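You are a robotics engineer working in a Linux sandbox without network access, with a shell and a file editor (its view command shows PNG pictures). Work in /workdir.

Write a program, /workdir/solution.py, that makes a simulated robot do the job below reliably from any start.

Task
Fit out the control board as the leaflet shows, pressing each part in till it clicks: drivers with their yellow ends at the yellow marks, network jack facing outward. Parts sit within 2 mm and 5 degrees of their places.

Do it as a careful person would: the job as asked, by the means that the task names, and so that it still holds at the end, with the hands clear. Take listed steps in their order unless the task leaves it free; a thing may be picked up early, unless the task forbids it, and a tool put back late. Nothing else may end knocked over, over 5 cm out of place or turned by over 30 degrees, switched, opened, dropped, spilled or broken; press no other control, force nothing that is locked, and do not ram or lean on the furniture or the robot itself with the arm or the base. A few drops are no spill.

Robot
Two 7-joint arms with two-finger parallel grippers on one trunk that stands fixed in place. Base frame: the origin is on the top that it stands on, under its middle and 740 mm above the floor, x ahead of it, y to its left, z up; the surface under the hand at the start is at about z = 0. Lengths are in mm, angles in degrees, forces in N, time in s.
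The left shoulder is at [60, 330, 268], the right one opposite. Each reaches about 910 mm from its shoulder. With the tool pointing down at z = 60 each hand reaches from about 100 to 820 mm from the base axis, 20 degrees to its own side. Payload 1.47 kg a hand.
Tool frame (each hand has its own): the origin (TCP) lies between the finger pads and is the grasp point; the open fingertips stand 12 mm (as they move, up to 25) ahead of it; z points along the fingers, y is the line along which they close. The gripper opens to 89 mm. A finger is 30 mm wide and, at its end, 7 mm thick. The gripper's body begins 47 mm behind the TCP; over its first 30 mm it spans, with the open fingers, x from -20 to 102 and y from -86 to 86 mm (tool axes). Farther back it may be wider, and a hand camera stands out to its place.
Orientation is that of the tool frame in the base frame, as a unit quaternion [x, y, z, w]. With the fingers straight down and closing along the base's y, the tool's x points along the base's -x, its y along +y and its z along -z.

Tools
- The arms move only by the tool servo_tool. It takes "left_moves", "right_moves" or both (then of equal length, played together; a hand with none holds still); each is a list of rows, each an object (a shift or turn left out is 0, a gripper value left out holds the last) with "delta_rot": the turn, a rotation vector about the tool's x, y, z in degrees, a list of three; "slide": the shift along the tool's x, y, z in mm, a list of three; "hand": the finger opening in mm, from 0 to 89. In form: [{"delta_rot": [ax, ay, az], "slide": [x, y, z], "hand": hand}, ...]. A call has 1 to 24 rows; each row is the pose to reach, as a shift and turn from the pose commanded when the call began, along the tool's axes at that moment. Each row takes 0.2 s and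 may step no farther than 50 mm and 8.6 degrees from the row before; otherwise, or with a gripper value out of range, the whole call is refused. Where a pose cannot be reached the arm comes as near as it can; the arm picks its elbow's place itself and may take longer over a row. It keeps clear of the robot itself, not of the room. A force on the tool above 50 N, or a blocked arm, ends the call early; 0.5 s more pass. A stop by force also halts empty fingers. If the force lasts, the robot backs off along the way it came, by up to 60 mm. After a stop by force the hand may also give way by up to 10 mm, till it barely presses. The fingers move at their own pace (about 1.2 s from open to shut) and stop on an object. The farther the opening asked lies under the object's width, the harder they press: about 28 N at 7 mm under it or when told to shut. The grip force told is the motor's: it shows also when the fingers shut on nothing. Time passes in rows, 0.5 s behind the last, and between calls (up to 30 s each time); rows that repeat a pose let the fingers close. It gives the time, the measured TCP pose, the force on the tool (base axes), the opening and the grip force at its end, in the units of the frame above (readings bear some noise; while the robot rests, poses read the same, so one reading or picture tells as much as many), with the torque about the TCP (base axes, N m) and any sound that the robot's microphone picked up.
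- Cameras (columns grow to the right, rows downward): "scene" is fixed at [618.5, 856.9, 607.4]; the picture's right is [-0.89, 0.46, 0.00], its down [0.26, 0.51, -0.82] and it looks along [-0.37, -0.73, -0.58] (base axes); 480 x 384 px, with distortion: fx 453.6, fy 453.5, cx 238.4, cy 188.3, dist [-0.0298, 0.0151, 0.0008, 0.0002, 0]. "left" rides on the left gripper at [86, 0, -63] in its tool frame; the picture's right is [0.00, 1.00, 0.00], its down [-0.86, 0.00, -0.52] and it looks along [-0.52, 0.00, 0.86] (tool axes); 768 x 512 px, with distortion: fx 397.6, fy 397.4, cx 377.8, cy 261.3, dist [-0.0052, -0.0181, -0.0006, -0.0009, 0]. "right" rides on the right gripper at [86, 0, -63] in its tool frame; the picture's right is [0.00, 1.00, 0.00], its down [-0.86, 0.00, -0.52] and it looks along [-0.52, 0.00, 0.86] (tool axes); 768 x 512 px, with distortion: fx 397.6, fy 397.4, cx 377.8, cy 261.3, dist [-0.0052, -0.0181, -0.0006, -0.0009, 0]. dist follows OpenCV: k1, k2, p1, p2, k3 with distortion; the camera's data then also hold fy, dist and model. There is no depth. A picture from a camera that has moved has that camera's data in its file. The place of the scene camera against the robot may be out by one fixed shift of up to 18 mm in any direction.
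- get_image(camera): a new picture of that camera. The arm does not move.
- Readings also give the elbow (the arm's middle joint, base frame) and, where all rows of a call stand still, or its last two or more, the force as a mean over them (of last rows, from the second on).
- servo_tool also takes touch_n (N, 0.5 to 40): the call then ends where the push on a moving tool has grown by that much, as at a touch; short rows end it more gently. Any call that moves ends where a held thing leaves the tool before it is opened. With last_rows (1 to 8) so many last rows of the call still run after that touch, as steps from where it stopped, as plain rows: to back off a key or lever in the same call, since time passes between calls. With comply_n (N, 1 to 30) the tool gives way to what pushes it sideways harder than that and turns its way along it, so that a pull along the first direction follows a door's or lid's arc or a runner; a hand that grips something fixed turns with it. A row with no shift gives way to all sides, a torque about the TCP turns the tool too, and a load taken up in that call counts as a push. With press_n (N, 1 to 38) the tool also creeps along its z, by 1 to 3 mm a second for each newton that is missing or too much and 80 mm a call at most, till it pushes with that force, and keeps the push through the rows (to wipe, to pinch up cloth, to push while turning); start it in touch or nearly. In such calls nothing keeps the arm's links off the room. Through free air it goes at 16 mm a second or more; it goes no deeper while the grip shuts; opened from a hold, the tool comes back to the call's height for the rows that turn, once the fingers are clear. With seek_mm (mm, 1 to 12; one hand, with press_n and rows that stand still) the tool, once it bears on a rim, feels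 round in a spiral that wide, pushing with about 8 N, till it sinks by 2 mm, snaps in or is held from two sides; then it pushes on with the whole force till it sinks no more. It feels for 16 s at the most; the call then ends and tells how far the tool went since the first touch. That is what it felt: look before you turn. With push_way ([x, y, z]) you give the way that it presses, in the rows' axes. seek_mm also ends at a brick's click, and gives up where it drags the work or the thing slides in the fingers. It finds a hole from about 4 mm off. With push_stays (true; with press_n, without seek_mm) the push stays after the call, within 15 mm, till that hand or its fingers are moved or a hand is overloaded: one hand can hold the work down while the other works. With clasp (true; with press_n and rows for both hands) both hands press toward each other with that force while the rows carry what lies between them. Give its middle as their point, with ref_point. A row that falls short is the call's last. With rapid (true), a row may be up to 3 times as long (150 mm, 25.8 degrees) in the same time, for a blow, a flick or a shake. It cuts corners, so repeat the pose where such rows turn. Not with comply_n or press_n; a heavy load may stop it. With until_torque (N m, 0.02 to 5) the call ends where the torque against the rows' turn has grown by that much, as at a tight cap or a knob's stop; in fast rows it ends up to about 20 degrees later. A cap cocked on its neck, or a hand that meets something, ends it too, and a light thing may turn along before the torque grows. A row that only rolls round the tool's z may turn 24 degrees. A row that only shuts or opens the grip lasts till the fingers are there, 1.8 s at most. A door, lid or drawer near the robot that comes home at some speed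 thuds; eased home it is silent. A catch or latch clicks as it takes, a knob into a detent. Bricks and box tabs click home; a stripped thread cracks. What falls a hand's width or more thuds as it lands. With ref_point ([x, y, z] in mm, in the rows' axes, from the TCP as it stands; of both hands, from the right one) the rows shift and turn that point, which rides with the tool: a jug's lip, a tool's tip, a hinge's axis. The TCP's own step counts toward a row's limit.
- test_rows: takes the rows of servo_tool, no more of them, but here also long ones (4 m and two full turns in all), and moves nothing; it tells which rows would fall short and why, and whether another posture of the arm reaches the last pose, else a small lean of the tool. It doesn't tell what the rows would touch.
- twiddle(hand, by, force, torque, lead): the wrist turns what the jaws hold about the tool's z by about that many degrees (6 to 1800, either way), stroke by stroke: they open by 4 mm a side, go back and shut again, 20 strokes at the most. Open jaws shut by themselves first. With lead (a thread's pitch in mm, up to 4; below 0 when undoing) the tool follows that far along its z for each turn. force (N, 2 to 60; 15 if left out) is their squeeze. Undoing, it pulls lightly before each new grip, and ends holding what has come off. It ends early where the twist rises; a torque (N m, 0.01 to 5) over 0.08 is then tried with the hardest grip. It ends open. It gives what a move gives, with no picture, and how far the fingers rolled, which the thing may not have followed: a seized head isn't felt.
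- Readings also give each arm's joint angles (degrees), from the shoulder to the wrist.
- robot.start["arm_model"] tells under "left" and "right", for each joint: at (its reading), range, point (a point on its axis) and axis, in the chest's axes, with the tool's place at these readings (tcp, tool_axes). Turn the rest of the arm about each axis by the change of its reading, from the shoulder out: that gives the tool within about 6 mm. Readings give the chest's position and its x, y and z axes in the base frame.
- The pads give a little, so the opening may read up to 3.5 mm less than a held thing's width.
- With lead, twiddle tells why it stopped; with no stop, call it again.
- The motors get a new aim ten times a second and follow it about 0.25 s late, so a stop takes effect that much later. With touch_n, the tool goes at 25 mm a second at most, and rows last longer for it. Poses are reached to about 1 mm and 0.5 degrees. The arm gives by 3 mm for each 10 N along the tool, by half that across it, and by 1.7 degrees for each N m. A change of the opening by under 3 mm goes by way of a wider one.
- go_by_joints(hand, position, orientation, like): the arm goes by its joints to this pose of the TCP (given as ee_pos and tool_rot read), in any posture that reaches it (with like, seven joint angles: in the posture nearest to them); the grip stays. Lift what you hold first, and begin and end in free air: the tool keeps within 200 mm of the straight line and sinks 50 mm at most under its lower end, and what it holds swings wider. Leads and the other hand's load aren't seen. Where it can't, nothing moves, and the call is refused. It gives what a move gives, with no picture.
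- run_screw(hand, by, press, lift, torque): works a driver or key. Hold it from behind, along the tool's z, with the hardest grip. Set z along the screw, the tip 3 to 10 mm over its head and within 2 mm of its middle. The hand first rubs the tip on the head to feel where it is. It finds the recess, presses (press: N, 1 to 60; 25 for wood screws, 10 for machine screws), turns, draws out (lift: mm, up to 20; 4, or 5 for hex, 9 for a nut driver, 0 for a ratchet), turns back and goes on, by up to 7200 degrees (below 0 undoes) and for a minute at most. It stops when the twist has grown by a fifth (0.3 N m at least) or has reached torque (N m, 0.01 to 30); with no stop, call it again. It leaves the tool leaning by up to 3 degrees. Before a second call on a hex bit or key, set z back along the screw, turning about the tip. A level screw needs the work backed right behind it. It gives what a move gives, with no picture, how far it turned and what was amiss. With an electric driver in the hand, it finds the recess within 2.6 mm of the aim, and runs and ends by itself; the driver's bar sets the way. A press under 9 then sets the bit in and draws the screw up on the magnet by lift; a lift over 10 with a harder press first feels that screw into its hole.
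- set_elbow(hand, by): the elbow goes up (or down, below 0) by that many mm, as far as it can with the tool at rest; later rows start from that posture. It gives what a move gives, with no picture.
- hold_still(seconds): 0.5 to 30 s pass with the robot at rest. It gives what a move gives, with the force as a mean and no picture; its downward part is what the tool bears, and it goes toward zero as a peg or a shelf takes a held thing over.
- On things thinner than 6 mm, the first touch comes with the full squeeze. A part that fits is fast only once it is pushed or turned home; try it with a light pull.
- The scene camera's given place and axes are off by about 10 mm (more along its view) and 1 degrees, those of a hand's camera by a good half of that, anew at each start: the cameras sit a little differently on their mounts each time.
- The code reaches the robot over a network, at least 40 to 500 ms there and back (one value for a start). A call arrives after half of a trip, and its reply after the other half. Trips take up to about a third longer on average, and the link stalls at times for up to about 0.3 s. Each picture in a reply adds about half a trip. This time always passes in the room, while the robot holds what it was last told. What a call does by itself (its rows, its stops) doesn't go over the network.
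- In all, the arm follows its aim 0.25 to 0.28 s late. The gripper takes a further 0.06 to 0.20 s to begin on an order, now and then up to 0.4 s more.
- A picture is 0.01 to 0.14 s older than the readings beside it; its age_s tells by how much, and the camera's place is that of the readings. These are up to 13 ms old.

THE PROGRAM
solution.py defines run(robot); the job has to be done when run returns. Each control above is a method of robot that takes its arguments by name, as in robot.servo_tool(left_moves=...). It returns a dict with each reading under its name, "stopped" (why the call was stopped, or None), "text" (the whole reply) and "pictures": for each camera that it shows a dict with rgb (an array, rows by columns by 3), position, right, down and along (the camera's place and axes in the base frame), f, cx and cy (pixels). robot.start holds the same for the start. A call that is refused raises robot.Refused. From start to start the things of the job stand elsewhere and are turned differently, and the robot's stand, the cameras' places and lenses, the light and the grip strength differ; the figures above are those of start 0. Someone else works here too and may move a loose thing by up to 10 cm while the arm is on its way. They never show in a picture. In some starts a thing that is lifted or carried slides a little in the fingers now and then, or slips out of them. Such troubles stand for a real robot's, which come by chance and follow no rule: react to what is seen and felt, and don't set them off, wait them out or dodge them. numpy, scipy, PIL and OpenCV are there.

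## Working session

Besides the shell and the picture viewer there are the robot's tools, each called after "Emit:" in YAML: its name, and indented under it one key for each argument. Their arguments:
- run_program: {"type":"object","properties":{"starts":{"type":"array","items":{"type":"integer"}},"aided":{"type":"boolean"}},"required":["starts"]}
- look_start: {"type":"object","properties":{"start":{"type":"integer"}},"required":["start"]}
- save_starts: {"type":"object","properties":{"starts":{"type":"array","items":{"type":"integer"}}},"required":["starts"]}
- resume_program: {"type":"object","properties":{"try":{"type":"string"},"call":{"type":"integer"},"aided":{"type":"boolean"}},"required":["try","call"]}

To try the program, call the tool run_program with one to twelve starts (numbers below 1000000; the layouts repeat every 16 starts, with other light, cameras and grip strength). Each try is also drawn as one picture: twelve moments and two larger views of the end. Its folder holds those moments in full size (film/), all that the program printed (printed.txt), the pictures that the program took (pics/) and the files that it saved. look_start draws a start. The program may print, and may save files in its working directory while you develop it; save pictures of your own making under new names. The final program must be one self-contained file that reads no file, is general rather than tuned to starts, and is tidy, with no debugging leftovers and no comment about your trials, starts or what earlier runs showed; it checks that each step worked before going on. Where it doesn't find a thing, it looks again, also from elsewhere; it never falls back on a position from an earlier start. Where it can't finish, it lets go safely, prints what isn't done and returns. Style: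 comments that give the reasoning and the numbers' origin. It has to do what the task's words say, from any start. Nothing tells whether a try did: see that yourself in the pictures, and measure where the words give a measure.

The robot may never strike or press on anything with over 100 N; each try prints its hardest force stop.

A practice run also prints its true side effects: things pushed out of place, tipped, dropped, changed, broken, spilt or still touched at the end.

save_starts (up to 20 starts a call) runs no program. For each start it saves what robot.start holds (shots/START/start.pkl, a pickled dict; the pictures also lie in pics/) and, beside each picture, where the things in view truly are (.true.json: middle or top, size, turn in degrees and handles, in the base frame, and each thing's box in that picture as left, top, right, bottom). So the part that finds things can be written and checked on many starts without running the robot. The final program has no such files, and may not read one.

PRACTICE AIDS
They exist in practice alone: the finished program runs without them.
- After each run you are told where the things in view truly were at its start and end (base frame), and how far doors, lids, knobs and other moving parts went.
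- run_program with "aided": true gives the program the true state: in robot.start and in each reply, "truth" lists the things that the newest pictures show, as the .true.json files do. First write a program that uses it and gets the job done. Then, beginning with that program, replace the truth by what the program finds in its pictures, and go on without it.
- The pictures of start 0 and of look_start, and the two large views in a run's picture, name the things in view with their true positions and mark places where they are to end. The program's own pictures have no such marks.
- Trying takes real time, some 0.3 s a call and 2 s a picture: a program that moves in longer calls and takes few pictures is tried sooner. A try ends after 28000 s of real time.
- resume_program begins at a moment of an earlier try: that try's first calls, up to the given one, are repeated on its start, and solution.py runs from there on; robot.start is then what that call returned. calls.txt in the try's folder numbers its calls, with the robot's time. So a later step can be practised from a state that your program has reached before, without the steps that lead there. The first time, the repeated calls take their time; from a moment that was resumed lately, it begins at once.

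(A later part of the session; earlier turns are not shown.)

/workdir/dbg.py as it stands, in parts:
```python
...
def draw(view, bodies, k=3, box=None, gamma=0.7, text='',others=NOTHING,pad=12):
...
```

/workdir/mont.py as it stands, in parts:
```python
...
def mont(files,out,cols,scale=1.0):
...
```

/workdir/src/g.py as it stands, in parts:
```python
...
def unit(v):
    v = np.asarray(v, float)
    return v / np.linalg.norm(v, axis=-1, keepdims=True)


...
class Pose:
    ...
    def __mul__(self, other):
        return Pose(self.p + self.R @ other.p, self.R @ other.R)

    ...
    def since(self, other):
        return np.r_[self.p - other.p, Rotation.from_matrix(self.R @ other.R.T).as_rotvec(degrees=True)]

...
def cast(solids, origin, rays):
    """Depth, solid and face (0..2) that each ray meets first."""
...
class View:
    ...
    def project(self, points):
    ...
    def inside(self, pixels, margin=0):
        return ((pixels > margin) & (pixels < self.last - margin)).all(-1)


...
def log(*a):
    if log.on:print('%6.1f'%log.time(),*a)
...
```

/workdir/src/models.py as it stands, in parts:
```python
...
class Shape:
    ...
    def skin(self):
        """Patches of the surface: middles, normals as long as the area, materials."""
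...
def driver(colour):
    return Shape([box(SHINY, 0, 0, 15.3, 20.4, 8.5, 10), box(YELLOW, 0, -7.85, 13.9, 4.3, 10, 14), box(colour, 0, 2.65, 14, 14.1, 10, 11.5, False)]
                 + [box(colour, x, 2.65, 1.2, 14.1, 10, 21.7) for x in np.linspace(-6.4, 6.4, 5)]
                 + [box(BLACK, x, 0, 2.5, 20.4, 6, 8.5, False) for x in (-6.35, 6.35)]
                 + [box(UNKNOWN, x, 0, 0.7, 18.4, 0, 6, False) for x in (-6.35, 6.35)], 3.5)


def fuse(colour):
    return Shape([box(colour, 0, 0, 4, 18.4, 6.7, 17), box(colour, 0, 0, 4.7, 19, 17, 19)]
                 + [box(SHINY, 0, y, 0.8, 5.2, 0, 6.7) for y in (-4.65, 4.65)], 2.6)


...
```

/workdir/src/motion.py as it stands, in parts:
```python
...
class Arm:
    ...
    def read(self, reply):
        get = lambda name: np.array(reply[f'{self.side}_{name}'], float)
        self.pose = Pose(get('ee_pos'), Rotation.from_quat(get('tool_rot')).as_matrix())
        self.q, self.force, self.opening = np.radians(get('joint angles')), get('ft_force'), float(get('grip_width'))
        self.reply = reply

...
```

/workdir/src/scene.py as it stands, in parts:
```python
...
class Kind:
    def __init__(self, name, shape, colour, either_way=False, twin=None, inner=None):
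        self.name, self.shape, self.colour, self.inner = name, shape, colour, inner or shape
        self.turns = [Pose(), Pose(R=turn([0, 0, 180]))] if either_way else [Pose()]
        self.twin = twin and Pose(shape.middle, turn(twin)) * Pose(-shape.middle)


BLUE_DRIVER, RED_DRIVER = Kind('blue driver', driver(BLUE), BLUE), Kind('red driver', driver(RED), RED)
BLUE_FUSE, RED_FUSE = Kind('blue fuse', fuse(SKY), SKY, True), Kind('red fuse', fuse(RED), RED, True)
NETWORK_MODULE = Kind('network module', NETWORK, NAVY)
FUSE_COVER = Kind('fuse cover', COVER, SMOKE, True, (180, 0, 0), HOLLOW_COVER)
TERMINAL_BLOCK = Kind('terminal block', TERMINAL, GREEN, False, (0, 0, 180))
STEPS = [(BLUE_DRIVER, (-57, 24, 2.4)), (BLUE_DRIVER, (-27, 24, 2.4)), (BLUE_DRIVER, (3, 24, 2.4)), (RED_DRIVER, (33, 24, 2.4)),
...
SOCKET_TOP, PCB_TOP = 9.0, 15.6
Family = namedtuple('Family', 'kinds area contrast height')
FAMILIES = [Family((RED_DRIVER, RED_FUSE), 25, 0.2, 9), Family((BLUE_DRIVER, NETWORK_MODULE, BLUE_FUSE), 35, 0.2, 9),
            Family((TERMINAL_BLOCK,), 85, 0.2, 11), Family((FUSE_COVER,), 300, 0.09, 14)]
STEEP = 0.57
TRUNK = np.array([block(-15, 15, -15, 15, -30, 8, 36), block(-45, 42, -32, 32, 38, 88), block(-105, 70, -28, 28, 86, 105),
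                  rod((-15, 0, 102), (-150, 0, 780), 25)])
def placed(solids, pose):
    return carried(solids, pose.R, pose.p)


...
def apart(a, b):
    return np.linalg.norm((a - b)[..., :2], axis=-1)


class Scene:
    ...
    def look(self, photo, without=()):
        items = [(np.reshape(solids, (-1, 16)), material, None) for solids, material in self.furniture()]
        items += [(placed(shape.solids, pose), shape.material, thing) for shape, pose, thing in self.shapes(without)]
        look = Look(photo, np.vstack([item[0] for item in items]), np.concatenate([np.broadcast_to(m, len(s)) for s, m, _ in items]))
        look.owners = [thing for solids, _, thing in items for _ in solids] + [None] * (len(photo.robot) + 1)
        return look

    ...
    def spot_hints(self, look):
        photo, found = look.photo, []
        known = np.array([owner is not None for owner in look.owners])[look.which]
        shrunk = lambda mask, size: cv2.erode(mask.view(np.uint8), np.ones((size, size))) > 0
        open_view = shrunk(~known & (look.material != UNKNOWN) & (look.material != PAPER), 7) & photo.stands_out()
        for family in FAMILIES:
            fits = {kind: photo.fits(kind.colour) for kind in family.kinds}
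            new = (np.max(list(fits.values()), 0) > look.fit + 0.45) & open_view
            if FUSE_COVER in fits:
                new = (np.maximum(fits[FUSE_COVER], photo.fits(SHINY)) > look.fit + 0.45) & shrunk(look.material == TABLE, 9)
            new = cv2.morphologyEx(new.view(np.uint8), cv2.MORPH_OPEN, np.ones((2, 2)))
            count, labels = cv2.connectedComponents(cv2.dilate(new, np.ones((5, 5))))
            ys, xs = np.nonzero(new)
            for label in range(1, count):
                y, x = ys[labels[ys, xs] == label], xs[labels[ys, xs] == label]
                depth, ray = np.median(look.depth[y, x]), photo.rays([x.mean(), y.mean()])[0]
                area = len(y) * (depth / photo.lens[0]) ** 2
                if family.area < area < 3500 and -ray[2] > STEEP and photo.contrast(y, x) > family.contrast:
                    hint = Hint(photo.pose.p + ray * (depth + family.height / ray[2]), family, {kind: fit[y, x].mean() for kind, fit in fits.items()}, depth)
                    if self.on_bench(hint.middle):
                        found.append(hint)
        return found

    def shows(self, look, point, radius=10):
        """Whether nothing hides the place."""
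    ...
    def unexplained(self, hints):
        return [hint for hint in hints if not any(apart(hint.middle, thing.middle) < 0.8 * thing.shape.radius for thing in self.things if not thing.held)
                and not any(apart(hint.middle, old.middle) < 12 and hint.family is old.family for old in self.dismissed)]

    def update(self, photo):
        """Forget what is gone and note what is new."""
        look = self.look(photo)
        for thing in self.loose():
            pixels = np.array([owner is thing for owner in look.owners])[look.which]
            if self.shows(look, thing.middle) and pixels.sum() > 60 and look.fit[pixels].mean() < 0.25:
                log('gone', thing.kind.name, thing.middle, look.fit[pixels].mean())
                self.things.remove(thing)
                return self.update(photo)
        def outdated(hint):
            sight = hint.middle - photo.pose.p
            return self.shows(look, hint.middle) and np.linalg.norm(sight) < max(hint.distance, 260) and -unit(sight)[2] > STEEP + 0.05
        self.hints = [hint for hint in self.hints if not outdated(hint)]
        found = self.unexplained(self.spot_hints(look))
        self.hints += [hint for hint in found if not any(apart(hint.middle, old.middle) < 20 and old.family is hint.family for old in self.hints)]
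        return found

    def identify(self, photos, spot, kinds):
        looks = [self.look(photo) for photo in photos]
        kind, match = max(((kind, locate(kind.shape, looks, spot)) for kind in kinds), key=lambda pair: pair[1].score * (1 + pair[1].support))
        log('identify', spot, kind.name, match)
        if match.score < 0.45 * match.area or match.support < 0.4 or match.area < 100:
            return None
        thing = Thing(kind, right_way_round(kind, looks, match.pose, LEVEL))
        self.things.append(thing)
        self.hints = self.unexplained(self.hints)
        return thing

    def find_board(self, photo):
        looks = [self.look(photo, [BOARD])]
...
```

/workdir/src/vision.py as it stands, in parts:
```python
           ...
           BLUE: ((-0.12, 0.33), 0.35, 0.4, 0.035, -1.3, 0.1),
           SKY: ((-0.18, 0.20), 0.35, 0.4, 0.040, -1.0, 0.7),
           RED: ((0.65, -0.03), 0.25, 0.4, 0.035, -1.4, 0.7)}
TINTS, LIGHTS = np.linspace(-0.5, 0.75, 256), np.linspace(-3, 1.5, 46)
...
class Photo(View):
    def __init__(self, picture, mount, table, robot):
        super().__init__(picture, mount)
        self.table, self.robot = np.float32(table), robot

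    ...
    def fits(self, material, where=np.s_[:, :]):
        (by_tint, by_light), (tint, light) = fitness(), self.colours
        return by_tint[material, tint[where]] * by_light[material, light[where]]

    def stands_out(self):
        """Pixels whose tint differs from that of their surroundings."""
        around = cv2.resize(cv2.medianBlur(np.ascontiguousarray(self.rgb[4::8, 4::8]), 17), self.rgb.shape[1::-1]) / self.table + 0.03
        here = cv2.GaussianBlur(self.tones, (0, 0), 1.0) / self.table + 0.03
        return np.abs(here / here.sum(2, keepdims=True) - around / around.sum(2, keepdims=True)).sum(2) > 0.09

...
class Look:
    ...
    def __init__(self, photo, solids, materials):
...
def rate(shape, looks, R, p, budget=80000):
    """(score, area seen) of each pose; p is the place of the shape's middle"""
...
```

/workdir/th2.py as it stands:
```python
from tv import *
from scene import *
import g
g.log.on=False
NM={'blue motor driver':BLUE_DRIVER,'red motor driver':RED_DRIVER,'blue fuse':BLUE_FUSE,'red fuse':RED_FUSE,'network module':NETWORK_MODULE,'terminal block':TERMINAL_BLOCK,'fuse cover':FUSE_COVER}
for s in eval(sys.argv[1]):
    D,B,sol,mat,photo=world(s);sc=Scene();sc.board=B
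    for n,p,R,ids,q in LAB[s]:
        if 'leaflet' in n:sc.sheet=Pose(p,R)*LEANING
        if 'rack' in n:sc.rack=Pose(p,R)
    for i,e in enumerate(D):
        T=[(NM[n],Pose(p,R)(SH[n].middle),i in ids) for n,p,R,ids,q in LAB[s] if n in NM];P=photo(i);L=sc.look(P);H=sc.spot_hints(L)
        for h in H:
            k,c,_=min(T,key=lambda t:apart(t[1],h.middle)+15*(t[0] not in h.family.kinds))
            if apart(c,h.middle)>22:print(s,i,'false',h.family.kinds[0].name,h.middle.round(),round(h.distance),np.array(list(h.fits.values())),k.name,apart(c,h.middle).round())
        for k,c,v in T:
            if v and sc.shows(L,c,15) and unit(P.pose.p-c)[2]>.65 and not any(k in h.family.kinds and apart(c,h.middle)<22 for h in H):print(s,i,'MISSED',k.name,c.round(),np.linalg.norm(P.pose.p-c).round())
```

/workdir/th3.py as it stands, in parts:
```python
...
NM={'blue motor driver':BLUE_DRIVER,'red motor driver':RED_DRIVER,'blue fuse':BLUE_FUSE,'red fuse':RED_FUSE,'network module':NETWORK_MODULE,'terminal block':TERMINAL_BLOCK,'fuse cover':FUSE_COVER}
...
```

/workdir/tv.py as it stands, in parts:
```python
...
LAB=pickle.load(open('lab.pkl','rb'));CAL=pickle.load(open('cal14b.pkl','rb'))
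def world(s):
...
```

```bash
cd /workdir; cat > th4.py <<'E'
exec(open('th3.py').read().split('for s in eval')[0])
ims=[];BF,NW='blue fuse','network module'
for s,i,n in ((1,5,BF),(1,16,BF),(1,10,NW),(4,0,BF),(4,5,NW),(4,20,NW),(5,0,BF),(5,1,'red fuse'),(5,4,BF),(5,8,NW),(5,9,BF),(5,14,'red fuse'),(5,16,BF),(6,4,BF),(6,13,BF),(6,2,BF),(7,1,BF),(7,2,NW),(9,2,BF),(12,0,BF)):
    D,B,sol,mat,photo=world(s);e=D[i];p=photo(i);k=NM[n]
    T=[Pose(q,R) for m,q,R,ids,_ in LAB[s] if m==n and i in ids][0];c=T(k.shape.middle)
    sc=Scene();sc.board=B
    for m,q,R,ids,_ in LAB[s]:
        if 'leaflet' in m:sc.sheet=Pose(q,R)*LEANING
        if 'rack' in m:sc.rack=Pose(q,R)
    F=[f for f in FAMILIES if k in f.kinds][0];scene.FAMILIES=[F._replace(contrast=0,area=0)];oc=Photo.contrast;cs=[]
    Photo.contrast=lambda self,y,x:(cs.append((np.linalg.norm([x.mean(),y.mean()]-p.project(c)).round(),round(len(y)*(np.linalg.norm(c-p.pose.p)/397)**2),oc(self,y,x).round(2),self.fits(k.colour,(y,x)).mean().round(2))),1)[1]
    L=sc.look(p);sc.spot_hints(L);Photo.contrast=oc;print(s,i,n,sorted(cs)[:1],(c-p.pose.p)[2]/np.linalg.norm(c-p.pose.p))
    x,y=p.project(c).astype(int);r=int(25*397/np.linalg.norm(c-p.pose.p));w=np.s_[max(y-r,0):y+r,max(x-r,0):x+r]
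    ims+=[cv2.resize(np.hstack([p.rgb[w][...,::-1],np.dstack([np.max([p.fits(j.colour)[w] for j in F.kinds],0),L.fit[w],p.stands_out()[w]*.6]).__mul__(255).astype(np.uint8)]),(320,160))]
mont(ims,'v/a.png',5)
E
python th4.py
```

```text
1 5 blue fuse [(20.0, 11, 1.53, 0.99)] -0.9669411841078448
1 16 blue fuse [(3.0, 4, 1.69, 0.68)] -0.6557808486281944
1 10 network module [(19.0, 1, 1.65, 0.5)] -0.9584653703808619
4 0 blue fuse [(279.0, 387, 0.91, 0.3)] -0.9877705275967334
4 5 network module [(19.0, 4, 2.58, 0.29)] -0.9644665537154471
4 20 network module [(23.0, 2, 0.45, 1.0)] -0.9967522173546394
5 0 blue fuse [(143.0, 367, 1.12, 0.29)] -0.9495060840296398
5 1 red fuse [(8.0, 12, 0.99, 0.53)] -0.985812632525552
5 4 blue fuse [(8.0, 22, 1.34, 0.53)] -0.749190052824599
5 8 network module [(28.0, 23, 1.01, 0.9)] -0.9150928210038222
5 9 blue fuse [(395.0, 322, 0.67, 0.42)] -0.672987082019073
5 14 red fuse [(8.0, 1, 1.54, 0.43)] -0.9914769168816066
5 16 blue fuse [(7.0, 11, 2.26, 0.52)] -0.8312727977197647
6 4 blue fuse [(11.0, 1, 2.71, 0.65)] -0.9700797625577242
6 13 blue fuse [(350.0, 106, 0.86, 0.12)] -0.9714754849172703
6 2 blue fuse [(3.0, 15, 1.05, 0.46)] -0.9532523646056132
7 1 blue fuse [(4.0, 4, 1.65, 0.36)] -0.9804946094968002
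7 2 network module [(116.0, 249, 0.6, 0.48)] -0.9758246860783308
9 2 blue fuse [(131.0, 234, 1.39, 0.24)] -0.8976618127585152
12 0 blue fuse [] -0.9332327352974822
```

View /workdir/v/a.png

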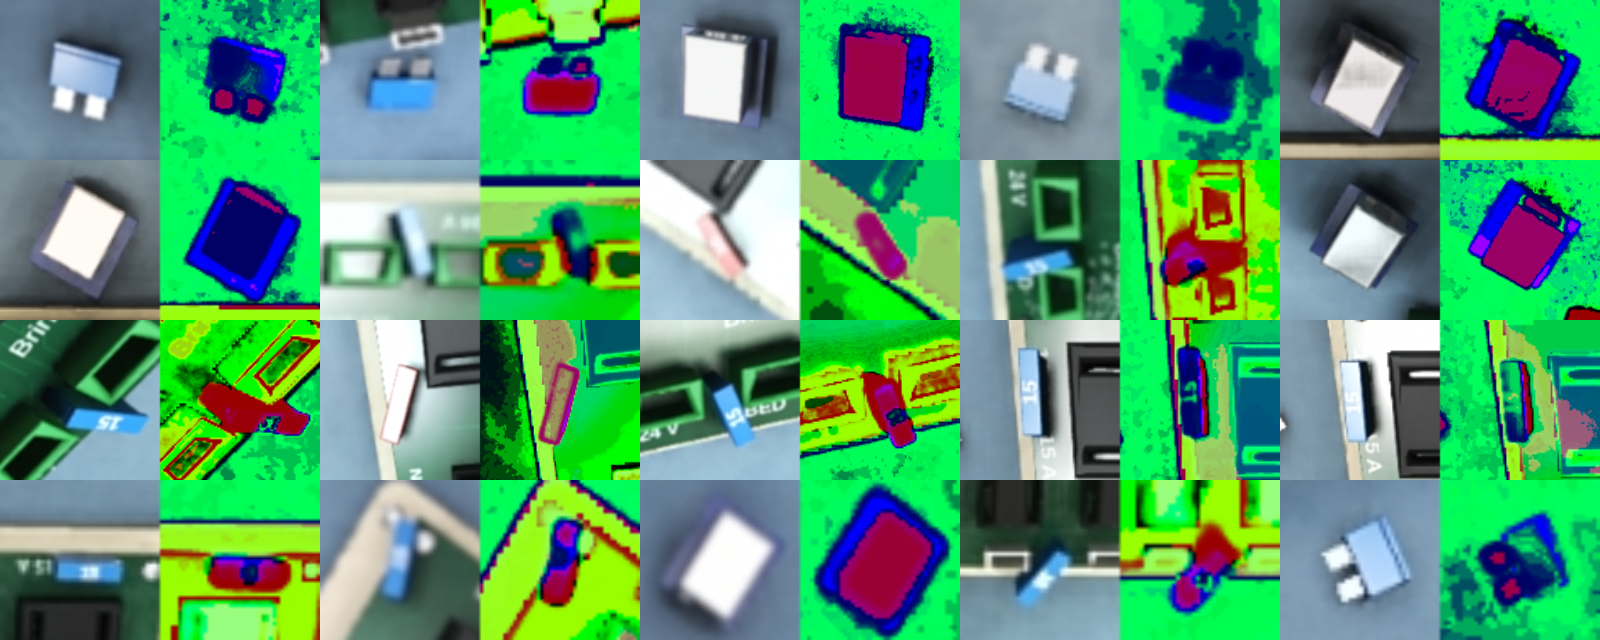

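```bash
cd /workdir; cat > th5.py <<'E'
exec(open('th3.py').read().split('for s in eval')[0])
import vision
out={}
for s in S:
    D,B,sol,mat,photo=world(s)
    for i,e in enumerate(D):
        p=None
        for m,q,R,ids,_ in LAB[s]:
            if m in('blue fuse','red fuse') and i in ids:
                p=p or photo(i);T=Pose(q,R);sh=NM[m].shape;c=T(sh.middle)
                if np.linalg.norm(c-p.pose.p)>380:continue
                X=T(sh.skin[0]);d=np.linalg.norm(X-p.pose.p,axis=1);vis=(cast(np.vstack([placed(sh.solids,T),sol,p.robot]),p.pose.p,unit(X-p.pose.p))[0]>d-.3)&(sh.skin[2]!=SHINY)&(-(unit(sh.skin[1])@T.R.T*unit(X-p.pose.p)).sum(1)>.4)
                px=p.project(X[vis]);px=px[p.inside(px)].round().astype(int)
                if len(px)<5:continue
                t,l=p.colours;t=t[px[:,1],px[:,0]];a=np.median(np.c_[TINTS[t//256],TINTS[t%256],LIGHTS[l[px[:,1],px[:,0]]]],0)
                out.setdefault(m,[]).append((*a,p.fits(NM[m].colour,(px[:,1],px[:,0])).mean(),s,i))
for m,v in out.items():
    v=np.array(v);print(m,len(v));print(v[v[:,3]<.7][np.argsort(v[v[:,3]<.7][:,1-(m[0]=='r')])].round(2))
    print(np.percentile(v[:,:3],[5,25,50,75,95],axis=0))
E
python th5.py
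```

```text
red fuse 130
[[ 0.09 -0.04  0.8   0.36  5.   14.  ]
 [ 0.14 -0.02 -0.2   0.62 10.   16.  ]
 [ 0.15 -0.01 -0.3   0.55 10.    8.  ]
 [ 0.2  -0.06  0.6   0.49 12.   21.  ]
 [ 0.21 -0.05  0.9   0.5  12.   17.  ]
 [ 0.21 -0.02  0.1   0.64 10.    5.  ]
 [ 0.22 -0.04  0.6   0.69  5.    4.  ]
 [ 0.24 -0.04  0.6   0.69  4.    6.  ]
 [ 0.3  -0.   -0.8   0.68 10.    6.  ]
 [ 0.31 -0.04 -1.05  0.68  5.    5.  ]
 [ 0.32 -0.04 -1.15  0.65  5.    8.  ]
 [ 0.35 -0.03 -1.2   0.66  5.   10.  ]
 [ 0.36 -0.05 -0.5   0.69 12.    3.  ]
 [ 0.36 -0.05 -1.05  0.64  5.    9.  ]
 [ 0.37 -0.04 -0.7   0.65  7.    5.  ]
 [ 0.45 -0.04 -1.    0.67  7.   28.  ]
 [ 0.46 -0.06 -0.5   0.57  7.   18.  ]
 [ 0.46 -0.06 -0.6   0.55  7.   14.  ]]
[[ 0.21 -0.05 -1.  ]
 [ 0.39 -0.03  0.16]
 [ 0.5  -0.03  0.5 ]
 [ 0.57 -0.03  0.6 ]
 [ 0.6  -0.02  0.8 ]]
blue fuse 142
[[ 0.07 -0.04  0.8   0.36 13.   14.  ]
 [ 0.05 -0.02  0.7   0.38  6.   13.  ]
 [ 0.02  0.    0.4   0.63  7.   20.  ]
 [ 0.02  0.    0.4   0.52  1.    5.  ]
 [ 0.01  0.01  0.5   0.56  6.    4.  ]
 [-0.01  0.01  0.5   0.57  1.   11.  ]
 [-0.01  0.02  0.3   0.64  3.    8.  ]
 [ 0.01  0.02  0.    0.54  5.   22.  ]
 [-0.05  0.03  0.3   0.67  1.   18.  ]
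 [-0.17  0.03  0.15  0.11  5.    7.  ]
 [-0.13  0.04 -1.55  0.19  6.   23.  ]
 [-0.06  0.04  0.3   0.55  9.   18.  ]
 [-0.18  0.05 -0.8   0.15  5.   10.  ]
 [-0.09  0.05  0.3   0.41  7.    5.  ]
 [-0.11  0.05  0.1   0.38  9.    5.  ]
 [-0.04  0.06 -1.5   0.45  6.    7.  ]
 [-0.17  0.06  0.2   0.1   5.    5.  ]
 [-0.04  0.06 -1.15  0.55  6.   24.  ]
 [-0.14  0.06  0.2   0.14  5.    6.  ]
 [-0.06  0.06  0.4   0.64  6.   21.  ]
 [-0.11  0.07  0.5   0.37  7.    9.  ]
 [-0.12  0.07  0.2   0.22  5.   16.  ]
 [-0.1   0.07 -1.6   0.36  6.   15.  ]
 [-0.12  0.07 -1.4   0.19  6.    5.  ]
 [-0.18  0.08  0.4   0.11  5.    9.  ]
 [-0.14  0.08  0.2   0.32  9.    6.  ]
 [-0.07  0.08 -1.5   0.53  6.   25.  ]
 [-0.14  0.08 -1.3   0.24  6.   14.  ]
 [-0.2   0.08 -0.8   0.2   5.   29.  ]
 [-0.13  0.09  0.3   0.42 13.    8.  ]
 [-0.11  0.09  0.4   0.69 13.   10.  ]
 [-0.2   0.09 -0.5   0.22  5.    4.  ]
 [-0.11  0.09 -0.8   0.4   6.    8.  ]
 [-0.17  0.09  0.3   0.23  1.   16.  ]
 [-0.09  0.09 -1.7   0.45  6.   29.  ]
 [-0.1   0.09 -0.7   0.39  6.    6.  ]
 [-0.19  0.1  -0.35  0.15  5.   17.  ]
 [-0.18  0.1  -0.5   0.36  5.   23.  ]
 [-0.15  0.1   0.3   0.42  9.    7.  ]
 [-0.12  0.1   0.3   0.52  6.   22.  ]
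 [-0.19  0.1  -0.7   0.23  5.   30.  ]
 [-0.14  0.1  -0.7   0.51  9.   16.  ]
 [-0.14  0.11  0.2   0.5   6.    3.  ]
 [-0.15  0.11  0.3   0.46  7.   18.  ]
 [-0.18  0.11 -0.5   0.48  5.   21.  ]
 [-0.14  0.11 -0.7   0.44  9.    3.  ]
 [-0.15  0.11  0.3   0.56  1.    8.  ]
 [-0.12  0.11  0.3   0.58  6.   20.  ]
 [-0.2   0.12 -0.8   0.27  5.    3.  ]
 [-0.18  0.12 -0.85  0.34  5.   20.  ]
 [-0.15  0.12 -0.8   0.51  7.    8.  ]
 [-0.15  0.12  0.4   0.54  6.   19.  ]
 [-0.17  0.12  0.3   0.49  1.   10.  ]
 [-0.16  0.12  0.3   0.69  4.   10.  ]
 [-0.16  0.12 -0.4   0.51  7.    6.  ]
 [-0.17  0.12  0.4   0.37  1.    9.  ]
 [-0.13  0.12 -0.6   0.61  9.    9.  ]
 [-0.16  0.12  0.3   0.55 13.    9.  ]
 [-0.16  0.12 -0.9   0.52  5.   14.  ]
 [-0.17  0.13  0.3   0.45 12.    8.  ]
 [-0.11  0.13  0.    0.7   7.    3.  ]
 [-0.17  0.13  0.3   0.51  1.    3.  ]
 [-0.12  0.13 -1.1   0.5   9.   20.  ]
 [-0.21  0.13  0.3   0.3   1.   19.  ]
 [-0.17  0.13  0.    0.53  4.    8.  ]
 [-0.18  0.13  0.3   0.47 12.    4.  ]
 [-0.18  0.13  0.3   0.42 13.   24.  ]
 [-0.17  0.13  0.3   0.66  1.    4.  ]
 [-0.18  0.14  0.4   0.47 13.   15.  ]
 [-0.18  0.14  0.4   0.56  2.   11.  ]
 [-0.11  0.15  0.    0.66  5.   15.  ]
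 [-0.18  0.15  0.4   0.64  3.   17.  ]
 [-0.19  0.15  0.4   0.35 12.    9.  ]
 [-0.18  0.15  0.4   0.49 12.   13.  ]
 [-0.19  0.15  0.4   0.54 11.   18.  ]
 [-0.17  0.15  0.3   0.61 11.   19.  ]
 [-0.18  0.15  0.2   0.52 12.    5.  ]
 [-0.18  0.15  0.3   0.61 12.    3.  ]
 [-0.19  0.17 -0.7   0.62  7.   22.  ]
 [-0.11  0.17 -0.5   0.63  7.   19.  ]
 [-0.14  0.18 -0.1   0.57  6.   16.  ]
 [-0.13  0.2  -0.15  0.67 12.   16.  ]
 [-0.13  0.21 -0.2   0.7   2.    8.  ]]
[[-0.19  0.03 -1.15]
 [-0.17  0.09 -0.2 ]
 [-0.15  0.13  0.2 ]
 [-0.11  0.17  0.3 ]
 [-0.02  0.21  0.4 ]]
```

```bash
cd /workdir; python - <<'E'
s=open('src/vision.py').read()
s=s.replace("SKY: ((-0.18, 0.20), 0.35, 0.4, 0.040, -1.0, 0.7)","SKY: ((-0.19, 0.14), 0.5, 0.4, 0.060, -1.6, 0.7)").replace("> 0.09\n","> 0.07\n")
open('src/vision.py','w').write(s)
s=open('src/scene.py').read()
a=s.index("Family = ");b=s.index("TRUNK = ")
s=s[:a]+'''Family = namedtuple('Family', 'kinds area contrast height')
FAMILIES = [Family({RED_DRIVER: RED, RED_FUSE: RED}, 25, 0.2, 9), Family({BLUE_DRIVER: BLUE, NETWORK_MODULE: NAVY, BLUE_FUSE: SKY}, 30, 0.2, 9),
            Family({TERMINAL_BLOCK: GREEN}, 85, 0.2, 11), Family({FUSE_COVER: SMOKE, NETWORK_MODULE: SHINY}, 280, 0.09, 15)]
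STEEP, GLARE = 0.57, 0.96
'''+s[b:]
s=s.replace("{kind: photo.fits(kind.colour) for kind in family.kinds}","{kind: photo.fits(colour) for kind, colour in family.kinds.items()}")
s=s.replace('''            new = (np.max(list(fits.values()), 0) > look.fit + 0.45) & open_view
            if FUSE_COVER in fits:
                new = (np.maximum(fits[FUSE_COVER], photo.fits(SHINY)) > look.fit + 0.45) & shrunk(look.material == TABLE, 9)
''','''            new = (np.max(list(fits.values()), 0) > look.fit + 0.45) & (shrunk(look.material == TABLE, 9) if FUSE_COVER in fits else open_view)
''')
s=s.replace("def __init__(self, name, shape, colour, either_way","def __init__(self, name, shape, either_way").replace("self.name, self.shape, self.colour, self.inner = name, shape, colour, inner or shape","self.name, self.shape, self.inner = name, shape, inner or shape")
s=s.replace("driver(BLUE), BLUE)","driver(BLUE))").replace("driver(RED), RED)","driver(RED))").replace("fuse(SKY), SKY, ","fuse(SKY), ").replace("fuse(RED), RED, ","fuse(RED), ").replace("NETWORK, NAVY)","NETWORK)").replace("COVER, SMOKE, True","COVER, True").replace("TERMINAL, GREEN, False","TERMINAL, False")
a=s.index("        def outdated");b=s.index("    def identify")
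s=s[:a]+'''        found = self.unexplained(self.spot_hints(look))
        alike = lambda a, b: a.family is b.family and apart(a.middle, b.middle) < 22

        def outdated(hint):
            sight = photo.pose.p - hint.middle
            if np.linalg.norm(sight) > max(hint.distance, 260) or not self.shows(look, hint.middle):
                return False
            x, y = photo.project(hint.middle).astype(int)
            bare = look.fit[y - 8:y + 9, x - 8:x + 9].mean() > 0.5 and STEEP < unit(sight)[2] < GLARE
            return bare or any(alike(hint, new) for new in found)

        self.hints = [hint for hint in self.hints if not outdated(hint)]
        self.hints += [new for new in found if not any(alike(new, old) for old in self.hints)]
        return found

'''+s[b:]
s=s.replace('''        if match.score < 0.45 * match.area or match.support < 0.4 or match.area < 100:
            return None
''','''        each = np.array([rate(kind.shape, [look], match.pose.R[None], match.pose(kind.shape.middle)[None]) for look in looks])[..., 0]
        log('   each', each.ravel())
        if match.score < 0.4 * match.area or match.support < 0.4 or (each[:, 0] < 0.1 * each[:, 1]).any() or each[:, 1].min() < 25:
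            return None
''')
open('src/scene.py','w').write(s)
E
sed -i 's/unit(P.pose.p-c)\[2\]>.65/.96>unit(P.pose.p-c)[2]>.65/' th2.py
(python th2.py "S[:6]" > o1.txt & python th2.py "S[6:]" > o2.txt; wait); cat o1.txt o2.txt
cat > th3.py <<'E'
from tv import *
from scene import *
import g,scene
msgs=[];scene.log=lambda *a:msgs.append(a)
NM={'blue motor driver':BLUE_DRIVER,'red motor driver':RED_DRIVER,'blue fuse':BLUE_FUSE,'red fuse':RED_FUSE,'network module':NETWORK_MODULE,'terminal block':TERMINAL_BLOCK,'fuse cover':FUSE_COVER}
ims=[]
for s in eval(sys.argv[1]):
    D,B,sol,mat,photo=world(s)
    for i,e in enumerate(D[:-1]):
        if not e['tag'].startswith('close') or not D[i+1]['tag'].startswith('pre'):continue
        n=e['tag'][6:];P=[photo(i),photo(i+1)];T=[Pose(p,R) for m,p,R,ids,q in LAB[s] if m==n and i in ids and i+1 in ids]
        if not T:continue
        T=min(T,key=lambda t:np.linalg.norm(P[0].project(t.p)-[384,256]));k=NM[n];c=T(k.shape.middle)
        sc=Scene();sc.board=B
        for m,p,R,ids,q in LAB[s]:
            if 'leaflet' in m:sc.sheet=Pose(p,R)*LEANING
            if 'rack' in m:sc.rack=Pose(p,R)
        H=[[h for h in sc.update(p) if k in h.family.kinds and apart(h.middle,c)<25] for p in P]
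        if not all(H):print(s,i,n,'NO HINT',[len(h) for h in H])
        if not any(H):continue
        H=[min(h,key=lambda h:apart(h.middle,c)) for h in H if h];spot=(H[0].middle+H[-1].middle)/2;msgs.clear()
        t=sc.identify(P,spot,H[0].family.kinds)
        if t is None or t.kind is not k:print(s,i,n,'WRONG',msgs);continue
        err=min((np.linalg.norm(t.pose.since(T*F)[3:]).round(1),np.abs(t.middle-c).max().round(1)) for F in k.turns);E=msgs[1][1]
        if err[0]>2.5 or err[1]>.8 or min(E[0]/E[1],E[2]/E[3])<.5:print(s,i,n,err,'spot',spot-c,E.round(),np.round(msgs[-1][1]) if k.twin else '');ims+=[draw(p,[(k.shape,q)],190,text=f'{s}:{i}') for q in (t.pose,T) for p in P]
mont(ims,'v/a%s.png'%sys.argv[2],8)
E
(python th3.py "S[:6]" 1 > o1.txt & python th3.py "S[6:]" 2 > o2.txt; wait); cat o1.txt o2.txt
```

```text
1 10 red fuse (0.7, 1.1) spot [1.25 4.66 5.53] [327. 288. 319. 278.] 
2 8 blue fuse NO HINT [0, 1]
4 10 terminal block (17.3, 0.8) spot [0.6  1.49 2.58] [298. 356. 337. 359.] [46.  7.]
5 16 red fuse (2.6, 0.8) spot [-1.64  2.19  2.49] [178. 185. 116. 117.] 
10 6 blue fuse (1.6, 0.7) spot [ 2.33 -3.15  3.1 ] [177. 299. 121. 291.] 
10 10 red fuse (0.8, 1.2) spot [-6.05  1.72  0.61] [160. 164. 143. 154.] Traceback (most recent call last):
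  File "/workdir/th2.py", line 15, in <module>
    if apart(c,h.middle)>22:print(s,i,'false',h.family.kinds[0].name,h.middle.round(),round(h.distance),np.array(list(h.fits.values())),k.name,apart(c,h.middle).round())
                                              ~~~~~~~~~~~~~~^^^
KeyError: 0
Traceback (most recent call last):
  File "/workdir/th2.py", line 15, in <module>
    if apart(c,h.middle)>22:print(s,i,'false',h.family.kinds[0].name,h.middle.round(),round(h.distance),np.array(list(h.fits.values())),k.name,apart(c,h.middle).round())
                                              ~~~~~~~~~~~~~~^^^
KeyError: 0
```

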